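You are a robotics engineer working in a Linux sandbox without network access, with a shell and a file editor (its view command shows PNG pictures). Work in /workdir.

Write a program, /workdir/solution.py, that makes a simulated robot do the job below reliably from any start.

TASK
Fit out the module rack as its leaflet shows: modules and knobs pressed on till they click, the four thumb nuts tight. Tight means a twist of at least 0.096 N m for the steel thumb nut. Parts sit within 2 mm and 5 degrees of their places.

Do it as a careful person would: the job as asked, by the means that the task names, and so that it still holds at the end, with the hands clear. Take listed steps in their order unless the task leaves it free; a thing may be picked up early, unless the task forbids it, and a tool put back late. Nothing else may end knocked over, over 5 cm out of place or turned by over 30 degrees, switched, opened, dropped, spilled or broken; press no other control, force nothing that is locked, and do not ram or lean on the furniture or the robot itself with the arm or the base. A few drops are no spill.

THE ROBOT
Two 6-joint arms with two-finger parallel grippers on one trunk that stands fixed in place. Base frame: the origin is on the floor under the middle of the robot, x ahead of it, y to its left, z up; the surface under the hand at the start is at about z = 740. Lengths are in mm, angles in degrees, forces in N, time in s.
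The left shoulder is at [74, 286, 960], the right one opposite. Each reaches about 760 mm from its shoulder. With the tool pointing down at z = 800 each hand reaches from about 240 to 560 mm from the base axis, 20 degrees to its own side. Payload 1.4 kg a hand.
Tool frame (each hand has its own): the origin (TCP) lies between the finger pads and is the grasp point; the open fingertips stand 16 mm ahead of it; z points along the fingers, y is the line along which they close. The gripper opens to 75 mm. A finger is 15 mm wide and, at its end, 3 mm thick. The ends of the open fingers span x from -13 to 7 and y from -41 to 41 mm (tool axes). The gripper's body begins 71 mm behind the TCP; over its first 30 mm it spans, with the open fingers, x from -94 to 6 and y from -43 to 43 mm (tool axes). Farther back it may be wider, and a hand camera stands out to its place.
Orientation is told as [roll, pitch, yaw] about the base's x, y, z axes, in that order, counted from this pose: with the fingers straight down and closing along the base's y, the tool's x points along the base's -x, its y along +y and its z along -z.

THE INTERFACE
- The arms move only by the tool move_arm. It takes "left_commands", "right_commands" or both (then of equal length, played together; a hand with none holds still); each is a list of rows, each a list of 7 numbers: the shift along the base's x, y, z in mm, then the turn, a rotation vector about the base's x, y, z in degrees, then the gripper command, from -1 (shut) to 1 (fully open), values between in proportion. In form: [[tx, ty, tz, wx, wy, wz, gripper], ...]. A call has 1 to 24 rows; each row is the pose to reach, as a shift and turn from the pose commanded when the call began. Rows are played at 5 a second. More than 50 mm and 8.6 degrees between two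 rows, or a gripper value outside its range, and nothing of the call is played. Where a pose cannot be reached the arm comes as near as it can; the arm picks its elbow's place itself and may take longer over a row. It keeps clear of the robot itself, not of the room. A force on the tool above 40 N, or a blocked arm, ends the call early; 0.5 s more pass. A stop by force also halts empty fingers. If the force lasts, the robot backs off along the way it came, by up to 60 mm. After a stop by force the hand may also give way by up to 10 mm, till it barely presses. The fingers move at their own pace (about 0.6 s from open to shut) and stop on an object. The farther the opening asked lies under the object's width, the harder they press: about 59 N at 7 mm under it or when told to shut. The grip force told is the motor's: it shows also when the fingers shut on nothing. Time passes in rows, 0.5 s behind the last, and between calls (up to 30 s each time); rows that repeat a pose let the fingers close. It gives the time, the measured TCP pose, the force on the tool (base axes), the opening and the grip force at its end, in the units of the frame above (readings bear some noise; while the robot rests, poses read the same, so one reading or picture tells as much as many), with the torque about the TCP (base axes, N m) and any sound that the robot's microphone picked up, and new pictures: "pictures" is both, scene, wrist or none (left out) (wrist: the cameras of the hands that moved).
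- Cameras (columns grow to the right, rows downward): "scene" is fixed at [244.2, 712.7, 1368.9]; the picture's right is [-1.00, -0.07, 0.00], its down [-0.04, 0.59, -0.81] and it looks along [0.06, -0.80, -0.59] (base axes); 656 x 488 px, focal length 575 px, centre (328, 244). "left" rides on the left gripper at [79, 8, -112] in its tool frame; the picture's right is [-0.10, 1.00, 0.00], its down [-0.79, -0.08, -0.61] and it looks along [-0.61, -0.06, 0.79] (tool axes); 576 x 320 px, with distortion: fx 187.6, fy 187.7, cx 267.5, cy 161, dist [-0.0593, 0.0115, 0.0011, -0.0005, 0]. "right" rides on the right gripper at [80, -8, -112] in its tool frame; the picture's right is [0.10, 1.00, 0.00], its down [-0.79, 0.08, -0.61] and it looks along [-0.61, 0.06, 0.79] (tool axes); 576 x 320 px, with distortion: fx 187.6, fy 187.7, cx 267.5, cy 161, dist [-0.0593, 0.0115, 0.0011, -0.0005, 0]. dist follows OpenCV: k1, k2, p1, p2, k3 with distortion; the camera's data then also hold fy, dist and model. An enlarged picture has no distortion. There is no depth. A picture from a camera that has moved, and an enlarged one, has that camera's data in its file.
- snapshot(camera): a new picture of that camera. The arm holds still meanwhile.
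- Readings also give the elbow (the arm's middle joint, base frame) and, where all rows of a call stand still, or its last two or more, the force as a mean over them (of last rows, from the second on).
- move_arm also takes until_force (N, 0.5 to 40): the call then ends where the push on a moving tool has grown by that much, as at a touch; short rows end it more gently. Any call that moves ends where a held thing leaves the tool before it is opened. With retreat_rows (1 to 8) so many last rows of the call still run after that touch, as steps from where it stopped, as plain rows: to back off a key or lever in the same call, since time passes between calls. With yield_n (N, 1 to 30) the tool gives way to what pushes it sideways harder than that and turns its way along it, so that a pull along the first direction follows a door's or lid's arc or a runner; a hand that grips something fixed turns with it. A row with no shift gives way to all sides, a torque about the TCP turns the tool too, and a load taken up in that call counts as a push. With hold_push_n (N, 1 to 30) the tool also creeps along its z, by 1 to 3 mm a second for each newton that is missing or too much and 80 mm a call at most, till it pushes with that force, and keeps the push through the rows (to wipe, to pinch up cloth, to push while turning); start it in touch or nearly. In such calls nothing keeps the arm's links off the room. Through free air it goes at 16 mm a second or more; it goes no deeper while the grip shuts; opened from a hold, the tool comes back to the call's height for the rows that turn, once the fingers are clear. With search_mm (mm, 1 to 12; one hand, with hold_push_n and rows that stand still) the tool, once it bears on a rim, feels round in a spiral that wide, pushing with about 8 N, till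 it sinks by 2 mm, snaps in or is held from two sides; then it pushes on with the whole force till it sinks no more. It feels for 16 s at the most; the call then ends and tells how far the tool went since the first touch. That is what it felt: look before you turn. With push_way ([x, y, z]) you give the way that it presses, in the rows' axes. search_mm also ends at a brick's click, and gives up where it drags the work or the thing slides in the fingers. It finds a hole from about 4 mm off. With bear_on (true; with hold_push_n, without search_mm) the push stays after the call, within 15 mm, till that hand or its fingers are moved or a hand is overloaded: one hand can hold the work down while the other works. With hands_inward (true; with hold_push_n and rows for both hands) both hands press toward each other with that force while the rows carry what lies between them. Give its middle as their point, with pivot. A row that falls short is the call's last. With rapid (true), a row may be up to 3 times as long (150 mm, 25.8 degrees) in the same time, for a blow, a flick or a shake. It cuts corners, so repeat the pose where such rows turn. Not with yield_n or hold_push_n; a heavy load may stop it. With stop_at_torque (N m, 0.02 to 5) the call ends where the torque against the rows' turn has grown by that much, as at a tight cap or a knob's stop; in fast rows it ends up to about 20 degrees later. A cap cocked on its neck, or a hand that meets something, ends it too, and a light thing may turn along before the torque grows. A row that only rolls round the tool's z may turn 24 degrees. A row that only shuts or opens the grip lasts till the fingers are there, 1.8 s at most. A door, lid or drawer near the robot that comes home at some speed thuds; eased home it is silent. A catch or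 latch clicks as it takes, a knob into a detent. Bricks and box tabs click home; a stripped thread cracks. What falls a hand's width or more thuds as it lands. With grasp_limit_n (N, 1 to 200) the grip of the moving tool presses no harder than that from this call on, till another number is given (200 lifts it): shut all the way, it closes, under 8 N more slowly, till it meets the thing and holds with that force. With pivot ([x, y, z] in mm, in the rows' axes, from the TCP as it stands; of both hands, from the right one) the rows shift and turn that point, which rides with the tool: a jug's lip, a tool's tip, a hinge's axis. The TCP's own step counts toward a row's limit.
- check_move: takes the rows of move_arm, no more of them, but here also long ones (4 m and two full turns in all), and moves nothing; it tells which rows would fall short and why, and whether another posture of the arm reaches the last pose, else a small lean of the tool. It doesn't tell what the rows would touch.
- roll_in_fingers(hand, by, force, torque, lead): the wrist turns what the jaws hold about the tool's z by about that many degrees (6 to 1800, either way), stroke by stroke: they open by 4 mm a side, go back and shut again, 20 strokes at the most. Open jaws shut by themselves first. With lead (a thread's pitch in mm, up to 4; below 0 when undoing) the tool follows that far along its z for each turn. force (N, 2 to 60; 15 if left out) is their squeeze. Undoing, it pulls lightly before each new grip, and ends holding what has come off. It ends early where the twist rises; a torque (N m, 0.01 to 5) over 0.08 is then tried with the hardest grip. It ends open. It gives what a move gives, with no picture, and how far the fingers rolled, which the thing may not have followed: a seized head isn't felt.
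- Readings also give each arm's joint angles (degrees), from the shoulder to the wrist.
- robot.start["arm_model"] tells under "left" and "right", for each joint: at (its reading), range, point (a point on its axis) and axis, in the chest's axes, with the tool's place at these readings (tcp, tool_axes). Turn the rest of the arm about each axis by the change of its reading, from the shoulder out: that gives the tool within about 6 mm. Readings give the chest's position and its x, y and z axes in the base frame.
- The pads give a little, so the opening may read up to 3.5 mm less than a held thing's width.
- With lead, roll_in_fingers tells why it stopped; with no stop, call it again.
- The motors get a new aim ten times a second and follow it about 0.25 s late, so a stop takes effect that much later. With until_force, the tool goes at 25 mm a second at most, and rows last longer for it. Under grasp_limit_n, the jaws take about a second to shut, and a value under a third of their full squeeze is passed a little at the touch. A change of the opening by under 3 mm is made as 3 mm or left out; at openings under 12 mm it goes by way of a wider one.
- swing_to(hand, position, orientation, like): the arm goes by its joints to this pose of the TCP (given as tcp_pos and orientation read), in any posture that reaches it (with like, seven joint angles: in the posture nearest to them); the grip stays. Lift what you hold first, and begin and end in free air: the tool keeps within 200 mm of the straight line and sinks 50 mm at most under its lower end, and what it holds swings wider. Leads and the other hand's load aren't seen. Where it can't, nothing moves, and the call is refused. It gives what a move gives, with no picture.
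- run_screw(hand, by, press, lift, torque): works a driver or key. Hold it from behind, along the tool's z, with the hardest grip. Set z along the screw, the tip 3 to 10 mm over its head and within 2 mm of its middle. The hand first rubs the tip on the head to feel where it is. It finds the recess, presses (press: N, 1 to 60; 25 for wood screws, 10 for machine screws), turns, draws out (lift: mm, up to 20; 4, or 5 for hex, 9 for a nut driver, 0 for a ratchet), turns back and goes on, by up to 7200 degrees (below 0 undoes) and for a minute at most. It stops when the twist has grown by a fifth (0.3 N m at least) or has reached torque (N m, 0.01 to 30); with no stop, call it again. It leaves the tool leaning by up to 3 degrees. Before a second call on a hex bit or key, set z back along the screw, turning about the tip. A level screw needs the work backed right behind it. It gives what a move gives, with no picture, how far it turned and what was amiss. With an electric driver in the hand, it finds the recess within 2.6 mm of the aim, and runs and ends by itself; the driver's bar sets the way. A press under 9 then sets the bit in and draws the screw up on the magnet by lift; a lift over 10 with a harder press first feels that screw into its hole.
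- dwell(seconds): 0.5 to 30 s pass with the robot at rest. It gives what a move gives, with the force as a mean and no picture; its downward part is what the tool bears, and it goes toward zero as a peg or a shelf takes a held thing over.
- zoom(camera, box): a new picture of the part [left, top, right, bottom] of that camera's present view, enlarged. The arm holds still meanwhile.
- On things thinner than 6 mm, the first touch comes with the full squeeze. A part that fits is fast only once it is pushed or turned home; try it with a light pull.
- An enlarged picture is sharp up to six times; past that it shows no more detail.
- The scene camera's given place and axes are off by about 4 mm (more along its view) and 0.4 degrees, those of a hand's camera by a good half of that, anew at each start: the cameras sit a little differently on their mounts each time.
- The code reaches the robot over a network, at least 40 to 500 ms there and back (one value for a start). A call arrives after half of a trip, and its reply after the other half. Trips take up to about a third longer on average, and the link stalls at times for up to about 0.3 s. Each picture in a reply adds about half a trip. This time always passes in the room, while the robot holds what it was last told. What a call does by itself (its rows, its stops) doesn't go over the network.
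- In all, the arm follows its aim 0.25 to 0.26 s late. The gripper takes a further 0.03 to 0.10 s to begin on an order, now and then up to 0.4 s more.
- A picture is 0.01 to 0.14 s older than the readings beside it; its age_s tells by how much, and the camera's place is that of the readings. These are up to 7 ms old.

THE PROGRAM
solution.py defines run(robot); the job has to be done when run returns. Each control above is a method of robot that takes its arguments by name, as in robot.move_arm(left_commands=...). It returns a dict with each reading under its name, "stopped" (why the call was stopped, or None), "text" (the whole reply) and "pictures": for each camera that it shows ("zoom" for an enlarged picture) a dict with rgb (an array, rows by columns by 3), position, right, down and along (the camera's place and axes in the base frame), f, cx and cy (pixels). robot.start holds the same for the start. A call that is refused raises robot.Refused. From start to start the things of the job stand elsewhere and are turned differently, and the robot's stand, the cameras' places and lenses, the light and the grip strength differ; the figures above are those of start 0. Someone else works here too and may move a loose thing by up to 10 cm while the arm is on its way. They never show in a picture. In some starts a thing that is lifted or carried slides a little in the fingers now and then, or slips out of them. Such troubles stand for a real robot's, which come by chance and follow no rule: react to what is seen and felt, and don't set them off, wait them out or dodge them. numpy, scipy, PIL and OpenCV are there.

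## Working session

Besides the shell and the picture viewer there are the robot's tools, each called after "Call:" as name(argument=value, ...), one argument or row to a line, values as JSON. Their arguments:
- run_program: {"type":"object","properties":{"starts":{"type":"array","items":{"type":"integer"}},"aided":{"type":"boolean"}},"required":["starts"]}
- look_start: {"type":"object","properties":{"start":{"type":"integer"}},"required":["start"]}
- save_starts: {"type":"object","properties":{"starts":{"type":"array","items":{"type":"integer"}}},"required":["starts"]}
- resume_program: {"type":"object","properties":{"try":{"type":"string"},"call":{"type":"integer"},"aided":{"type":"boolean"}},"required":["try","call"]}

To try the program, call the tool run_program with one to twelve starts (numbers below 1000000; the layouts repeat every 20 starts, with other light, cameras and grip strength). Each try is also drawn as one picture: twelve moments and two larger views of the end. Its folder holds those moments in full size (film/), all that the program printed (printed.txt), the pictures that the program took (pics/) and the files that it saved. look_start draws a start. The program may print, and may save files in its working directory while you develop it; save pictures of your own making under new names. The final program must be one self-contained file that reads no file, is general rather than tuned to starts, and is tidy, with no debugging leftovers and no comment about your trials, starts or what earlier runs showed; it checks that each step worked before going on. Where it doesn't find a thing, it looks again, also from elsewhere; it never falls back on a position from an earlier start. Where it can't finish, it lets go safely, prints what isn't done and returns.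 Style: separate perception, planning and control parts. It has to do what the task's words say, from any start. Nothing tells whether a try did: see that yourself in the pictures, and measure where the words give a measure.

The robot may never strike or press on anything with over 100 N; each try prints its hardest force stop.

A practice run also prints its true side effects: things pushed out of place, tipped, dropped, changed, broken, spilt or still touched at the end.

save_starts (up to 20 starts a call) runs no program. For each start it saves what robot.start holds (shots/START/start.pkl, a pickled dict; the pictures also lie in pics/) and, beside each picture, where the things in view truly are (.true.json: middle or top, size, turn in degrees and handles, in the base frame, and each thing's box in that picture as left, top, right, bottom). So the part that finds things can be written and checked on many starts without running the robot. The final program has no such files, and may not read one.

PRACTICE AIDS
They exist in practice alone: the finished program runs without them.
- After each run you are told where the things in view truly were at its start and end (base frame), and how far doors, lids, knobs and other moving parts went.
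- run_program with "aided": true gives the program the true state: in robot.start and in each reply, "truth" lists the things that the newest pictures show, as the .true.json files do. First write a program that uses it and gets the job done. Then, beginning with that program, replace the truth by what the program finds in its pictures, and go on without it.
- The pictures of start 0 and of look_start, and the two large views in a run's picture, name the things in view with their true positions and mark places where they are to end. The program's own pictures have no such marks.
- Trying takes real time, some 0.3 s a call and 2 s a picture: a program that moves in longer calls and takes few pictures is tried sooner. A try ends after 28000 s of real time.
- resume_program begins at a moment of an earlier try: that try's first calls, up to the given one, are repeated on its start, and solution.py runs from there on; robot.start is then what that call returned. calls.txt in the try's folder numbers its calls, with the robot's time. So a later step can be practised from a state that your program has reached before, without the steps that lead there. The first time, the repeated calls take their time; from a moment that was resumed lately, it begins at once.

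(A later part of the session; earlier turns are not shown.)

Call:
run_program(
  starts=[104,110,107,112,114,115,119,102,108,109,116,118],
)

```text
start 104: the program ran to its end; ended at 2188 s after 1210 calls; force stops 1, the hardest at 40 N; side effects: none; picture: runs/024_start104/film.png
truly, at the start (base frame, mm): red module middle [571.0, -225.0, 786.0], turned -90.0 degrees; large red knob middle [445.0, -172.0, 758.0], turned 114.0 degrees; small red knob middle [430.0, -34.0, 758.0], turned 125.0 degrees; steel thumb nut middle [394.0, 180.0, 756.0], turned -87.0 degrees; blue module middle [571.0, 190.0, 786.0], turned -90.0 degrees; large blue knob middle [384.0, 82.0, 758.0], turned -121.0 degrees; small blue knob middle [320.0, -240.0, 748.0], turned 91.0 degrees; steel thumb nut middle [387.0, 27.0, 756.0], turned 92.0 degrees; yellow module middle [571.0, -150.0, 786.0], turned -90.0 degrees; large yellow knob middle [440.0, 122.0, 758.0], turned 11.0 degrees; small yellow knob middle [453.0, 45.0, 758.0], turned -110.0 degrees; steel thumb nut middle [647.0, -104.0, 756.0], turned -43.0 degrees; green module middle [518.0, 259.0, 770.0], turned 104.0 degrees; large green knob middle [326.0, -129.0, 753.0], turned 72.0 degrees; small green knob middle [339.0, 139.0, 758.0], turned 25.0 degrees; steel thumb nut middle [588.0, -105.0, 756.0], turned 31.0 degrees
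truly, at the end (base frame, mm): red module middle [561.0, 83.0, 799.0], turned -90.0 degrees; large red knob middle [535.0, 83.0, 826.0], turned -173.0 degrees; small red knob middle [607.0, 83.0, 826.0], turned -169.0 degrees; steel thumb nut middle [501.0, 83.0, 822.0], turned -57.0 degrees; blue module middle [561.0, 41.0, 799.0], turned -90.0 degrees; large blue knob middle [535.0, 41.0, 826.0], turned -33.0 degrees; small blue knob middle [607.0, 41.0, 826.0], turned -45.0 degrees; steel thumb nut middle [501.0, -1.0, 822.0], turned 41.0 degrees; yellow module middle [561.0, -1.0, 799.0], turned -90.0 degrees; large yellow knob middle [535.0, -1.0, 826.0], turned -86.0 degrees; small yellow knob middle [607.0, -1.0, 826.0], turned -130.0 degrees; steel thumb nut middle [501.0, -43.0, 822.0], turned -14.0 degrees; green module middle [561.0, -43.0, 799.0], turned -90.0 degrees; large green knob middle [535.0, -43.0, 826.0], turned 91.0 degrees; small green knob middle [607.0, -43.0, 826.0], turned -44.0 degrees; steel thumb nut middle [501.0, 41.0, 822.0], turned 44.0 degrees
[1088] Setback: the blue small knob does not find its seat.
[1110] Setback: the blue small knob has shifted in the fingers.
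[1210] The rack is fitted out.

start 110: the program ran to its end; ended at 2212 s after 1112 calls; force stops 0; side effects: none; picture: runs/024_start110/film.png
truly, at the start (base frame, mm): red module middle [571.0, -275.0, 786.0], turned -90.0 degrees; large red knob middle [375.0, 129.0, 758.0], turned -85.0 degrees; small red knob middle [454.0, 151.0, 758.0], turned 30.0 degrees; steel thumb nut middle [389.0, 81.0, 756.0], turned -147.0 degrees; blue module middle [571.0, 140.0, 786.0], turned -90.0 degrees; large blue knob middle [461.0, 106.0, 758.0], turned -139.0 degrees; small blue knob middle [310.0, -63.0, 748.0], turned 90.0 degrees; steel thumb nut middle [427.0, -29.0, 756.0], turned -102.0 degrees; yellow module middle [571.0, -200.0, 786.0], turned -90.0 degrees; large yellow knob middle [427.0, 18.0, 758.0], turned 66.0 degrees; small yellow knob middle [437.0, -74.0, 758.0], turned -120.0 degrees; steel thumb nut middle [520.0, 94.0, 756.0], turned -164.0 degrees; green module middle [502.0, 236.0, 770.0], turned 92.0 degrees; large green knob middle [311.0, -279.0, 751.0], turned -85.0 degrees; small green knob middle [356.0, 286.0, 758.0], turned -115.0 degrees; steel thumb nut middle [448.0, -188.0, 756.0], turned 78.0 degrees
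truly, at the end (base frame, mm): red module middle [561.0, 33.0, 799.0], turned -90.0 degrees; large red knob middle [535.0, 33.0, 826.0], turned -56.0 degrees; small red knob middle [607.0, 33.0, 826.0], turned 79.0 degrees; steel thumb nut middle [501.0, -9.0, 822.0], turned -147.0 degrees; blue module middle [561.0, -9.0, 799.0], turned -90.0 degrees; large blue knob middle [535.0, -9.0, 826.0], turned 140.0 degrees; small blue knob middle [607.0, -8.0, 826.0], turned -164.0 degrees; steel thumb nut middle [501.0, -51.0, 822.0], turned -73.0 degrees; yellow module middle [561.0, -51.0, 799.0], turned -90.0 degrees; large yellow knob middle [535.0, -51.0, 826.0], turned 6.0 degrees; small yellow knob middle [607.0, -51.0, 826.0], turned -175.0 degrees; steel thumb nut middle [501.0, 33.0, 822.0], turned -74.0 degrees; green module middle [561.0, -93.0, 799.0], turned -90.0 degrees; large green knob middle [535.0, -93.0, 826.0], turned -103.0 degrees; small green knob middle [607.0, -93.0, 826.0], turned -159.0 degrees; steel thumb nut middle [501.0, -93.0, 822.0], turned 90.0 degrees
[94] Setback: the blue module is not as it was last seen.
[879] Setback: the blue small knob has shifted in the fingers.
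[1064] Setback: the green small knob does not find its seat.
[1112] The rack is fitted out.

start 107: the program ran to its end; ended at 1928 s after 830 calls; force stops 0; side effects: none; picture: runs/024_start107/film.png
truly, at the start (base frame, mm): red module middle [492.0, -219.0, 770.0], turned 90.0 degrees; large red knob middle [403.0, -107.0, 758.0], turned 1.0 degrees; small red knob middle [364.0, 102.0, 758.0], turned -2.0 degrees; steel thumb nut middle [335.0, 60.0, 756.0], turned 115.0 degrees; blue module middle [554.0, 177.0, 770.0], turned -106.0 degrees; small blue knob middle [276.0, -84.0, 748.0], turned -156.0 degrees; steel thumb nut middle [403.0, 107.0, 756.0], turned -169.0 degrees; yellow module middle [521.0, -150.0, 786.0], turned -90.0 degrees; large yellow knob middle [361.0, -67.0, 758.0], turned 88.0 degrees; small yellow knob middle [308.0, -129.0, 758.0], turned 58.0 degrees; steel thumb nut middle [370.0, 18.0, 756.0], turned -178.0 degrees; green module middle [438.0, 280.0, 770.0], turned -91.0 degrees; large green knob middle [275.0, -46.0, 753.0], turned -93.0 degrees; small green knob middle [427.0, 333.0, 758.0], turned -141.0 degrees; steel thumb nut middle [409.0, -43.0, 756.0], turned -154.0 degrees; grey project board middle [451.0, 20.0, 745.0], turned -90.0 degrees
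truly, at the end (base frame, mm): red module middle [511.0, 83.0, 799.0], turned -90.0 degrees; large red knob middle [485.0, 83.0, 826.0], turned 62.0 degrees; small red knob middle [364.0, 102.0, 758.0], turned -2.0 degrees; steel thumb nut middle [451.0, 41.0, 822.0], turned -104.0 degrees; blue module middle [511.0, 41.0, 799.0], turned -90.0 degrees; small blue knob middle [276.0, -84.0, 748.0], turned -156.0 degrees; steel thumb nut middle [451.0, 83.0, 822.0], turned 177.0 degrees; yellow module middle [511.0, -1.0, 799.0], turned -90.0 degrees; large yellow knob middle [361.0, -67.0, 758.0], turned 88.0 degrees; small yellow knob middle [308.0, -129.0, 758.0], turned 58.0 degrees; steel thumb nut middle [451.0, -1.0, 822.0], turned -90.0 degrees; green module middle [511.0, -43.0, 799.0], turned -90.0 degrees; large green knob middle [275.0, -47.0, 753.0], turned -102.0 degrees; small green knob middle [427.0, 333.0, 758.0], turned -141.0 degrees; steel thumb nut middle [451.0, -43.0, 822.0], turned -70.0 degrees; module rack middle [511.0, 20.0, 787.0], turned -90.0 degrees
[123] Setback: the fingers did not close on the blue module as planned.
[694] Setback: the fingers did not close on the blue large knob as planned.
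[718] Setback: the fingers did not close on the blue large knob as planned.
[732] Setback: the fingers did not close on the blue large knob as planned.
[759] Setback: the fingers did not close on the blue large knob as planned.
[782] Setback: the fingers did not close on the blue large knob as planned.
[807] Setback: the fingers did not close on the blue large knob as planned.
[830] Setback: the fingers did not close on the blue large knob as planned.
ABORT

start 112: the program ran to its end; ended at 61 s after 26 calls; force stops 0; side effects: none; picture: runs/024_start112/film.png
truly, at the start (base frame, mm): red module middle [601.0, -302.0, 770.0], turned 74.0 degrees; large red knob middle [310.0, -28.0, 758.0], turned -177.0 degrees; small red knob middle [403.0, 15.0, 758.0], turned 175.0 degrees; steel thumb nut middle [351.0, -10.0, 756.0], turned 160.0 degrees; blue module middle [521.0, 140.0, 786.0], turned -90.0 degrees; large blue knob middle [350.0, 105.0, 758.0], turned 137.0 degrees; small blue knob middle [452.0, -296.0, 758.0], turned 149.0 degrees; steel thumb nut middle [614.0, 47.0, 756.0], turned -123.0 degrees; yellow module middle [538.0, -167.0, 770.0], turned -83.0 degrees; large yellow knob middle [615.0, -51.0, 758.0], turned 16.0 degrees; small yellow knob middle [314.0, 59.0, 758.0], turned -62.0 degrees; steel thumb nut middle [380.0, -226.0, 756.0], turned -97.0 degrees; green module middle [525.0, 250.0, 770.0], turned 151.0 degrees; large green knob middle [399.0, -268.0, 758.0], turned 125.0 degrees; small green knob middle [374.0, 184.0, 758.0], turned -103.0 degrees; steel thumb nut middle [427.0, 108.0, 756.0], turned 6.0 degrees
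truly, at the end (base frame, mm): red module middle [601.0, -302.0, 770.0], turned 74.0 degrees; large red knob middle [310.0, -28.0, 758.0], turned -177.0 degrees; small red knob middle [403.0, 15.0, 758.0], turned 175.0 degrees; steel thumb nut middle [351.0, -10.0, 756.0], turned 160.0 degrees; blue module middle [521.0, 140.0, 786.0], turned -90.0 degrees; large blue knob middle [350.0, 105.0, 758.0], turned 137.0 degrees; small blue knob middle [452.0, -296.0, 758.0], turned 149.0 degrees; steel thumb nut middle [614.0, 47.0, 756.0], turned -123.0 degrees; yellow module middle [538.0, -167.0, 770.0], turned -83.0 degrees; large yellow knob middle [615.0, -51.0, 758.0], turned 16.0 degrees; small yellow knob middle [314.0, 59.0, 758.0], turned -62.0 degrees; steel thumb nut middle [380.0, -226.0, 756.0], turned -97.0 degrees; green module middle [525.0, 250.0, 770.0], turned 151.0 degrees; large green knob middle [399.0, -268.0, 758.0], turned 125.0 degrees; small green knob middle [374.0, 184.0, 758.0], turned -103.0 degrees; steel thumb nut middle [427.0, 108.0, 756.0], turned 6.0 degrees
[24] Setback: the left hand does not see the rack.
[26] Not done: module (red), module (blue), module (yellow), module (green), nut (red), nut (blue), nut (yellow), nut (green), large (red), large (blue), large (yellow), large (green), small (red), small (blue), small (yellow), small (green).

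start 114: the program ran to its end; ended at 1734 s after 819 calls; force stops 0; side effects: none; picture: runs/024_start114/film.png
truly, at the start (base frame, mm): red module middle [521.0, -175.0, 786.0], turned -90.0 degrees; large red knob middle [339.0, 65.0, 758.0], turned -13.0 degrees; small red knob middle [351.0, 249.0, 758.0], turned 39.0 degrees; blue module middle [549.0, 233.0, 770.0], turned 78.0 degrees; large blue knob middle [400.0, 148.0, 758.0], turned -121.0 degrees; small blue knob middle [401.0, -137.0, 758.0], turned -64.0 degrees; steel thumb nut middle [394.0, 87.0, 756.0], turned -124.0 degrees; yellow module middle [521.0, -100.0, 786.0], turned -90.0 degrees; large yellow knob middle [328.0, 19.0, 758.0], turned 32.0 degrees; small yellow knob middle [314.0, -37.0, 758.0], turned -48.0 degrees; steel thumb nut middle [643.0, -72.0, 746.0], turned 41.0 degrees; green module middle [503.0, 364.0, 770.0], turned -72.0 degrees; large green knob middle [322.0, -139.0, 758.0], turned -61.0 degrees; small green knob middle [293.0, 255.0, 758.0], turned 88.0 degrees; steel thumb nut middle [425.0, -72.0, 756.0], turned 34.0 degrees; grey project board middle [451.0, 70.0, 745.0], turned -90.0 degrees
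truly, at the end (base frame, mm): red module middle [511.0, 133.0, 799.0], turned -89.0 degrees; large red knob middle [339.0, 65.0, 758.0], turned -13.0 degrees; small red knob middle [351.0, 249.0, 758.0], turned 39.0 degrees; steel thumb nut middle [661.0, 24.0, 750.0], turned -21.0 degrees; blue module middle [511.0, 91.0, 799.0], turned -90.0 degrees; large blue knob middle [400.0, 148.0, 758.0], turned -121.0 degrees; small blue knob middle [401.0, -137.0, 758.0], turned -66.0 degrees; steel thumb nut middle [451.0, 133.0, 822.0], turned 91.0 degrees; yellow module middle [511.0, 49.0, 799.0], turned -90.0 degrees; large yellow knob middle [328.0, 19.0, 758.0], turned 32.0 degrees; small yellow knob middle [314.0, -37.0, 758.0], turned -48.0 degrees; steel thumb nut middle [451.0, 49.0, 822.0], turned 48.0 degrees; green module middle [511.0, 7.0, 799.0], turned -90.0 degrees; large green knob middle [322.0, -139.0, 758.0], turned -61.0 degrees; small green knob middle [293.0, 255.0, 758.0], turned 88.0 degrees; steel thumb nut middle [451.0, 91.0, 822.0], turned 27.0 degrees
[368] Setback: the fingers did not close on the thumb nut as planned.
[372] Setback: the thumb nut is not as it was last seen.
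[659] Setback: no hand can bring the thumb nut to its place.
[663] Setback: no hand can bring the thumb nut to its place.
[725] Setback: the thumb nut is not to be seen.
[731] Setback: no hand can bring the thumb nut to its place.
[794] Setback: the thumb nut is not to be seen.
[819] Setback: no hand can bring the thumb nut to its place.
ABORT

start 115: the program ran to its end; ended at 2031 s after 1051 calls; force stops 0; side effects: none; picture: runs/024_start115/film.png
truly, at the start (base frame, mm): red module middle [522.0, -229.0, 770.0], turned -84.0 degrees; large red knob middle [560.0, -66.0, 758.0], turned 124.0 degrees; small red knob middle [458.0, 202.0, 758.0], turned -141.0 degrees; steel thumb nut middle [344.0, 63.0, 756.0], turned 17.0 degrees; blue module middle [435.0, 164.0, 770.0], turned -87.0 degrees; large blue knob middle [282.0, 186.0, 758.0], turned 86.0 degrees; small blue knob middle [372.0, -203.0, 758.0], turned 18.0 degrees; steel thumb nut middle [592.0, -7.0, 746.0], turned -136.0 degrees; yellow module middle [471.0, -150.0, 786.0], turned -90.0 degrees; large yellow knob middle [327.0, 19.0, 758.0], turned -75.0 degrees; small yellow knob middle [277.0, -81.0, 758.0], turned 24.0 degrees; steel thumb nut middle [390.0, 215.0, 756.0], turned 139.0 degrees; green module middle [478.0, 304.0, 770.0], turned -75.0 degrees; large green knob middle [257.0, -253.0, 758.0], turned -33.0 degrees; small green knob middle [216.0, 199.0, 748.0], turned -88.0 degrees; steel thumb nut middle [277.0, -12.0, 756.0], turned -50.0 degrees
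truly, at the end (base frame, mm): red module middle [461.0, 83.0, 799.0], turned -90.0 degrees; large red knob middle [435.0, 83.0, 826.0], turned 164.0 degrees; small red knob middle [507.0, 83.0, 826.0], turned 6.0 degrees; steel thumb nut middle [401.0, 41.0, 822.0], turned 95.0 degrees; blue module middle [461.0, 41.0, 799.0], turned -90.0 degrees; large blue knob middle [435.0, 41.0, 826.0], turned 143.0 degrees; small blue knob middle [507.0, 41.0, 826.0], turned -2.0 degrees; steel thumb nut middle [401.0, -43.0, 822.0], turned 75.0 degrees; yellow module middle [461.0, -1.0, 799.0], turned -90.0 degrees; large yellow knob middle [435.0, -1.0, 826.0], turned 40.0 degrees; small yellow knob middle [507.0, -1.0, 826.0], turned -11.0 degrees; steel thumb nut middle [401.0, 83.0, 822.0], turned -54.0 degrees; green module middle [461.0, -43.0, 799.0], turned -90.0 degrees; large green knob middle [435.0, -43.0, 826.0], turned 43.0 degrees; small green knob middle [507.0, -43.0, 826.0], turned -123.0 degrees; steel thumb nut middle [401.0, -1.0, 822.0], turned 101.0 degrees
[1051] The rack is fitted out.

start 119: the program ran to its end; ended at 834 s after 476 calls; force stops 0; side effects: none; picture: runs/024_start119/film.png
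truly, at the start (base frame, mm): red module middle [535.0, -365.0, 770.0], turned -87.0 degrees; large red knob middle [348.0, -256.0, 758.0], turned -26.0 degrees; small red knob middle [356.0, -13.0, 758.0], turned -9.0 degrees; steel thumb nut middle [468.0, 43.0, 756.0], turned -3.0 degrees; blue module middle [471.0, 90.0, 786.0], turned -90.0 degrees; large blue knob middle [303.0, 81.0, 758.0], turned -53.0 degrees; small blue knob middle [376.0, -297.0, 758.0], turned 130.0 degrees; steel thumb nut middle [557.0, -14.0, 756.0], turned 3.0 degrees; yellow module middle [471.0, -250.0, 786.0], turned -90.0 degrees; large yellow knob middle [315.0, 31.0, 758.0], turned 73.0 degrees; small yellow knob middle [309.0, -195.0, 758.0], turned 64.0 degrees; steel thumb nut middle [329.0, -151.0, 756.0], turned 36.0 degrees; green module middle [471.0, 165.0, 786.0], turned -90.0 degrees; large green knob middle [320.0, -362.0, 758.0], turned -13.0 degrees; small green knob middle [519.0, 209.0, 758.0], turned 169.0 degrees; steel thumb nut middle [357.0, 115.0, 756.0], turned 18.0 degrees
truly, at the end (base frame, mm): red module middle [463.0, -342.0, 770.0], turned 91.0 degrees; large red knob middle [348.0, -256.0, 758.0], turned -26.0 degrees; small red knob middle [356.0, -13.0, 758.0], turned -9.0 degrees; steel thumb nut middle [468.0, 43.0, 756.0], turned -3.0 degrees; blue module middle [461.0, -59.0, 799.0], turned -90.0 degrees; large blue knob middle [303.0, 81.0, 758.0], turned -53.0 degrees; small blue knob middle [376.0, -297.0, 758.0], turned 130.0 degrees; steel thumb nut middle [557.0, -14.0, 756.0], turned 3.0 degrees; yellow module middle [471.0, -250.0, 786.0], turned -90.0 degrees; large yellow knob middle [315.0, 31.0, 758.0], turned 73.0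 degrees; small yellow knob middle [309.0, -195.0, 758.0], turned 64.0 degrees; steel thumb nut middle [329.0, -151.0, 756.0], turned 36.0 degrees; green module middle [471.0, 165.0, 786.0], turned -90.0 degrees; large green knob middle [320.0, -362.0, 758.0], turned -13.0 degrees; small green knob middle [519.0, 209.0, 758.0], turned 169.0 degrees; steel thumb nut middle [357.0, 115.0, 756.0], turned 18.0 degrees
[197] Setback: the right arm stopped: stopped in row 8 (right hand): the held thing left the tool; the commanded pose is now the measured one.
[254] Setback: the right arm stopped: stopped in row 8 (right hand): the held thing left the tool; the commanded pose is now the measured one.
[476] Not done: module (red), module (yellow), module (green), nut (red), nut (blue), nut (yellow), nut (green), large (red), large (blue), large (yellow), large (green), small (red), small (blue), small (yellow), small (green).

start 102: the program ran to its end; ended at 1925 s after 945 calls; force stops 0; side effects: none; picture: runs/024_start102/film.png
truly, at the start (base frame, mm): red module middle [471.0, -125.0, 786.0], turned -90.0 degrees; large red knob middle [310.0, 217.0, 758.0], turned 82.0 degrees; steel thumb nut middle [303.0, -19.0, 756.0], turned -49.0 degrees; blue module middle [471.0, 290.0, 786.0], turned -90.0 degrees; large blue knob middle [357.0, 244.0, 758.0], turned -152.0 degrees; steel thumb nut middle [346.0, 288.0, 756.0], turned 71.0 degrees; yellow module middle [461.0, -35.0, 770.0], turned 87.0 degrees; large yellow knob middle [293.0, 265.0, 758.0], turned -148.0 degrees; small yellow knob middle [256.0, -31.0, 758.0], turned 145.0 degrees; steel thumb nut middle [577.0, 18.0, 749.0], turned -90.0 degrees; green module middle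 [432.0, 410.0, 770.0], turned -64.0 degrees; large green knob middle [358.0, -133.0, 758.0], turned -127.0 degrees; small green knob middle [555.0, 351.0, 758.0], turned -46.0 degrees; steel thumb nut middle [316.0, 123.0, 756.0], turned 97.0 degrees; module rack middle [461.0, 120.0, 787.0], turned -90.0 degrees; grey project board middle [401.0, 120.0, 745.0], turned -90.0 degrees
truly, at the end (base frame, mm): red module middle [461.0, 183.0, 799.0], turned -90.0 degrees; large red knob middle [435.0, 184.0, 826.0], turned -152.0 degrees; small red knob middle [507.0, 183.0, 826.0], turned 19.0 degrees; steel thumb nut middle [401.0, 100.0, 822.0], turned -89.0 degrees; blue module middle [461.0, 141.0, 799.0], turned -90.0 degrees; large blue knob middle [435.0, 142.0, 826.0], turned 121.0 degrees; small blue knob middle [507.0, 141.0, 826.0], turned 71.0 degrees; steel thumb nut middle [401.0, 184.0, 822.0], turned 131.0 degrees; yellow module middle [461.0, 99.0, 799.0], turned -90.0 degrees; large yellow knob middle [435.0, 100.0, 826.0], turned -99.0 degrees; small yellow knob middle [507.0, 99.0, 826.0], turned 180.0 degrees; steel thumb nut middle [401.0, 58.0, 822.0], turned 131.0 degrees; green module middle [461.0, 57.0, 799.0], turned -90.0 degrees; large green knob middle [435.0, 58.0, 826.0], turned -36.0 degrees; small green knob middle [507.0, 57.0, 826.0], turned -47.0 degrees; steel thumb nut middle [401.0, 142.0, 822.0], turned -149.0 degrees
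[945] The rack is fitted out.

start 108: the program ran to its end; ended at 1691 s after 876 calls; force stops 0; side effects: none; picture: runs/024_start108/film.png
truly, at the start (base frame, mm): red module middle [471.0, -125.0, 786.0], turned -90.0 degrees; large red knob middle [272.0, 99.0, 758.0], turned 11.0 degrees; small red knob middle [261.0, 217.0, 758.0], turned 54.0 degrees; steel thumb nut middle [341.0, 310.0, 756.0], turned 29.0 degrees; blue module middle [471.0, 290.0, 786.0], turned -90.0 degrees; large blue knob middle [279.0, 53.0, 758.0], turned -139.0 degrees; small blue knob middle [245.0, -27.0, 758.0], turned 87.0 degrees; steel thumb nut middle [407.0, 247.0, 756.0], turned 85.0 degrees; yellow module middle [390.0, -53.0, 770.0], turned -92.0 degrees; large yellow knob middle [325.0, 204.0, 758.0], turned 79.0 degrees; small yellow knob middle [273.0, 138.0, 758.0], turned -40.0 degrees; steel thumb nut middle [311.0, 108.0, 756.0], turned 8.0 degrees; green module middle [400.0, 373.0, 770.0], turned -83.0 degrees; small green knob middle [429.0, 448.0, 748.0], turned -167.0 degrees; steel thumb nut middle [524.0, -45.0, 756.0], turned -138.0 degrees; module rack middle [461.0, 120.0, 787.0], turned -90.0 degrees
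truly, at the end (base frame, mm): red module middle [461.0, 183.0, 799.0], turned -90.0 degrees; large red knob middle [435.0, 183.0, 826.0], turned 84.0 degrees; small red knob middle [507.0, 183.0, 826.0], turned -145.0 degrees; blue module middle [461.0, 141.0, 799.0], turned -90.0 degrees; large blue knob middle [435.0, 141.0, 826.0], turned -46.0 degrees; small blue knob middle [507.0, 141.0, 826.0], turned 168.0 degrees; steel thumb nut middle [401.0, 57.0, 822.0], turned -127.0 degrees; yellow module middle [461.0, 99.0, 799.0], turned -90.0 degrees; large yellow knob middle [435.0, 99.0, 826.0], turned 4.0 degrees; small yellow knob middle [507.0, 99.0, 826.0], turned 44.0 degrees; steel thumb nut middle [401.0, 141.0, 822.0], turned 119.0 degrees; green module middle [461.0, 57.0, 799.0], turned -90.0 degrees; large green knob middle [435.0, 57.0, 826.0], turned -66.0 degrees; small green knob middle [507.0, 57.0, 826.0], turned 137.0 degrees; steel thumb nut middle [401.0, 99.0, 822.0], turned -38.0 degrees; folded teal t-shirt middle [415.0, -379.0, 769.0], turned -89.0 degrees
[348] Setback: the fingers did not close on the thumb nut as planned.
[876] The rack is fitted out.

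start 109: the program ran to its end; ended at 1872 s after 969 calls; force stops 0; side effects: none; picture: runs/024_start109/film.png
truly, at the start (base frame, mm): red module middle [521.0, -225.0, 786.0], turned -90.0 degrees; large red knob middle [382.0, -78.0, 758.0], turned -25.0 degrees; small red knob middle [373.0, 94.0, 758.0], turned -135.0 degrees; steel thumb nut middle [329.0, 172.0, 756.0], turned 126.0 degrees; blue module middle [521.0, 190.0, 786.0], turned -90.0 degrees; large blue knob middle [336.0, 220.0, 758.0], turned 90.0 degrees; small blue knob middle [414.0, -259.0, 758.0], turned 17.0 degrees; steel thumb nut middle [314.0, 17.0, 756.0], turned -87.0 degrees; yellow module middle [521.0, -150.0, 786.0], turned -90.0 degrees; large yellow knob middle [332.0, -144.0, 758.0], turned 168.0 degrees; small yellow knob middle [375.0, 29.0, 758.0], turned -37.0 degrees; steel thumb nut middle [405.0, -163.0, 756.0], turned -41.0 degrees; green module middle [545.0, 291.0, 770.0], turned -178.0 degrees; large green knob middle [615.0, -197.0, 758.0], turned -173.0 degrees; small green knob middle [284.0, 349.0, 748.0], turned -93.0 degrees; steel thumb nut middle [419.0, -128.0, 756.0], turned -91.0 degrees
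truly, at the end (base frame, mm): red module middle [511.0, 83.0, 799.0], turned -90.0 degrees; large red knob middle [485.0, 83.0, 826.0], turned 0.0 degrees; small red knob middle [557.0, 83.0, 826.0], turned -42.0 degrees; blue module middle [511.0, 41.0, 799.0], turned -90.0 degrees; large blue knob middle [485.0, 41.0, 826.0], turned -154.0 degrees; small blue knob middle [557.0, 41.0, 826.0], turned 129.0 degrees; steel thumb nut middle [451.0, 84.0, 822.0], turned -63.0 degrees; yellow module middle [511.0, -1.0, 799.0], turned -90.0 degrees; large yellow knob middle [485.0, 0.0, 826.0], turned -138.0 degrees; small yellow knob middle [557.0, -1.0, 826.0], turned 40.0 degrees; steel thumb nut middle [451.0, 42.0, 822.0], turned 13.0 degrees; green module middle [511.0, -43.0, 799.0], turned -90.0 degrees; large green knob middle [485.0, -43.0, 826.0], turned -157.0 degrees; small green knob middle [557.0, -43.0, 826.0], turned 136.0 degrees; steel thumb nut middle [451.0, -42.0, 822.0], turned -132.0 degrees; tape tray middle [354.0, 475.0, 765.0], turned -90.0 degrees
[147] Setback: the right arm stopped: stopped in row 8 (right hand): the held thing left the tool; the commanded pose is now the measured one.
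[969] The rack is fitted out.

start 116: the program ran to its end; ended at 1818 s after 948 calls; force stops 0; side effects: none; picture: runs/024_start116/film.png
truly, at the start (base frame, mm): red module middle [471.0, -317.0, 770.0], turned -91.0 degrees; large red knob middle [269.0, -53.0, 758.0], turned 124.0 degrees; small red knob middle [350.0, -37.0, 758.0], turned -123.0 degrees; steel thumb nut middle [263.0, 12.0, 756.0], turned -116.0 degrees; blue module middle [506.0, 141.0, 770.0], turned -93.0 degrees; large blue knob middle [286.0, 170.0, 758.0], turned 90.0 degrees; small blue knob middle [251.0, -230.0, 758.0], turned 60.0 degrees; steel thumb nut middle [280.0, -163.0, 756.0], turned 77.0 degrees; yellow module middle [471.0, -200.0, 786.0], turned -90.0 degrees; large yellow knob middle [338.0, 135.0, 758.0], turned 16.0 degrees; small yellow knob middle [305.0, -13.0, 758.0], turned -158.0 degrees; steel thumb nut middle [272.0, -113.0, 756.0], turned -152.0 degrees; green module middle [456.0, 219.0, 770.0], turned 101.0 degrees; large green knob middle [392.0, -253.0, 758.0], turned 28.0 degrees; small green knob middle [246.0, 85.0, 758.0], turned -39.0 degrees; grey project board middle [401.0, -30.0, 745.0], turned -90.0 degrees
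truly, at the end (base frame, mm): red module middle [461.0, 33.0, 799.0], turned -90.0 degrees; large red knob middle [435.0, 33.0, 826.0], turned 96.0 degrees; small red knob middle [507.0, 34.0, 826.0], turned -165.0 degrees; steel thumb nut middle [401.0, 33.0, 822.0], turned -146.0 degrees; blue module middle [461.0, -9.0, 799.0], turned -90.0 degrees; large blue knob middle [435.0, -9.0, 826.0], turned 26.0 degrees; small blue knob middle [507.0, -8.0, 826.0], turned -2.0 degrees; steel thumb nut middle [401.0, -51.0, 822.0], turned -176.0 degrees; yellow module middle [461.0, -51.0, 799.0], turned -90.0 degrees; large yellow knob middle [435.0, -51.0, 826.0], turned -58.0 degrees; small yellow knob middle [507.0, -50.0, 826.0], turned -175.0 degrees; steel thumb nut middle [401.0, -9.0, 822.0], turned -45.0 degrees; green module middle [461.0, -93.0, 799.0], turned -90.0 degrees; large green knob middle [435.0, -93.0, 826.0], turned 92.0 degrees; small green knob middle [507.0, -93.0, 826.0], turned -83.0 degrees; steel thumb nut middle [401.0, -93.0, 822.0], turned 116.0 degrees
[199] Setback: the yellow module is not as it was last seen.
[948] The rack is fitted out.

start 118: the program ran to its end; ended at 347 s after 145 calls; force stops 0; side effects: none; picture: runs/024_start118/film.png
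truly, at the start (base frame, mm): red module middle [613.0, -158.0, 769.0], turned 3.0 degrees; large red knob middle [355.0, 134.0, 758.0], turned 91.0 degrees; small red knob middle [380.0, -57.0, 758.0], turned -174.0 degrees; steel thumb nut middle [338.0, 190.0, 756.0], turned -69.0 degrees; blue module middle [498.0, 217.0, 770.0], turned -91.0 degrees; large blue knob middle [359.0, 76.0, 758.0], turned -112.0 degrees; small blue knob middle [315.0, -188.0, 758.0], turned 95.0 degrees; steel thumb nut middle [614.0, 132.0, 756.0], turned 105.0 degrees; yellow module middle [503.0, -91.0, 770.0], turned -68.0 degrees; large yellow knob middle [385.0, -98.0, 758.0], turned -1.0 degrees; small yellow knob middle [394.0, 186.0, 758.0], turned -164.0 degrees; steel thumb nut middle [350.0, 20.0, 756.0], turned -160.0 degrees; green module middle [537.0, 338.0, 770.0], turned -81.0 degrees; large green knob middle [371.0, -221.0, 758.0], turned -94.0 degrees; small green knob middle [307.0, 280.0, 758.0], turned 62.0 degrees; steel thumb nut middle [371.0, 248.0, 756.0], turned 106.0 degrees
truly, at the end (base frame, mm): red module middle [613.0, -158.0, 769.0], turned 3.0 degrees; large red knob middle [355.0, 134.0, 758.0], turned 91.0 degrees; small red knob middle [380.0, -57.0, 758.0], turned -174.0 degrees; steel thumb nut middle [338.0, 190.0, 756.0], turned -69.0 degrees; blue module middle [498.0, 217.0, 770.0], turned -91.0 degrees; large blue knob middle [359.0, 76.0, 758.0], turned -112.0 degrees; small blue knob middle [315.0, -188.0, 758.0], turned 95.0 degrees; steel thumb nut middle [614.0, 132.0, 756.0], turned 105.0 degrees; yellow module middle [503.0, -91.0, 770.0], turned -68.0 degrees; large yellow knob middle [385.0, -98.0, 758.0], turned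 -1.0 degrees; small yellow knob middle [394.0, 186.0, 758.0], turned -164.0 degrees; steel thumb nut middle [350.0, 20.0, 756.0], turned -160.0 degrees; green module middle [537.0, 338.0, 770.0], turned -81.0 degrees; large green knob middle [371.0, -221.0, 758.0], turned -94.0 degrees; small green knob middle [307.0, 280.0, 758.0], turned 62.0 degrees; steel thumb nut middle [371.0, 248.0, 756.0], turned 106.0 degrees
[75] Setback: no hand can bring the red module to its place.
[95] Setback: no hand can bring the red module to its place.
[103] Setback: no hand can bring the red module to its place.
[105] Setback: no hand can bring the red module to its place.
[114] Setback: no hand can bring the red module to its place.
[121] Setback: no hand can bring the red module to its place.
[127] Setback: no hand can bring the red module to its place.
[145] Setback: no hand can bring the red module to its place.
ABORT
```

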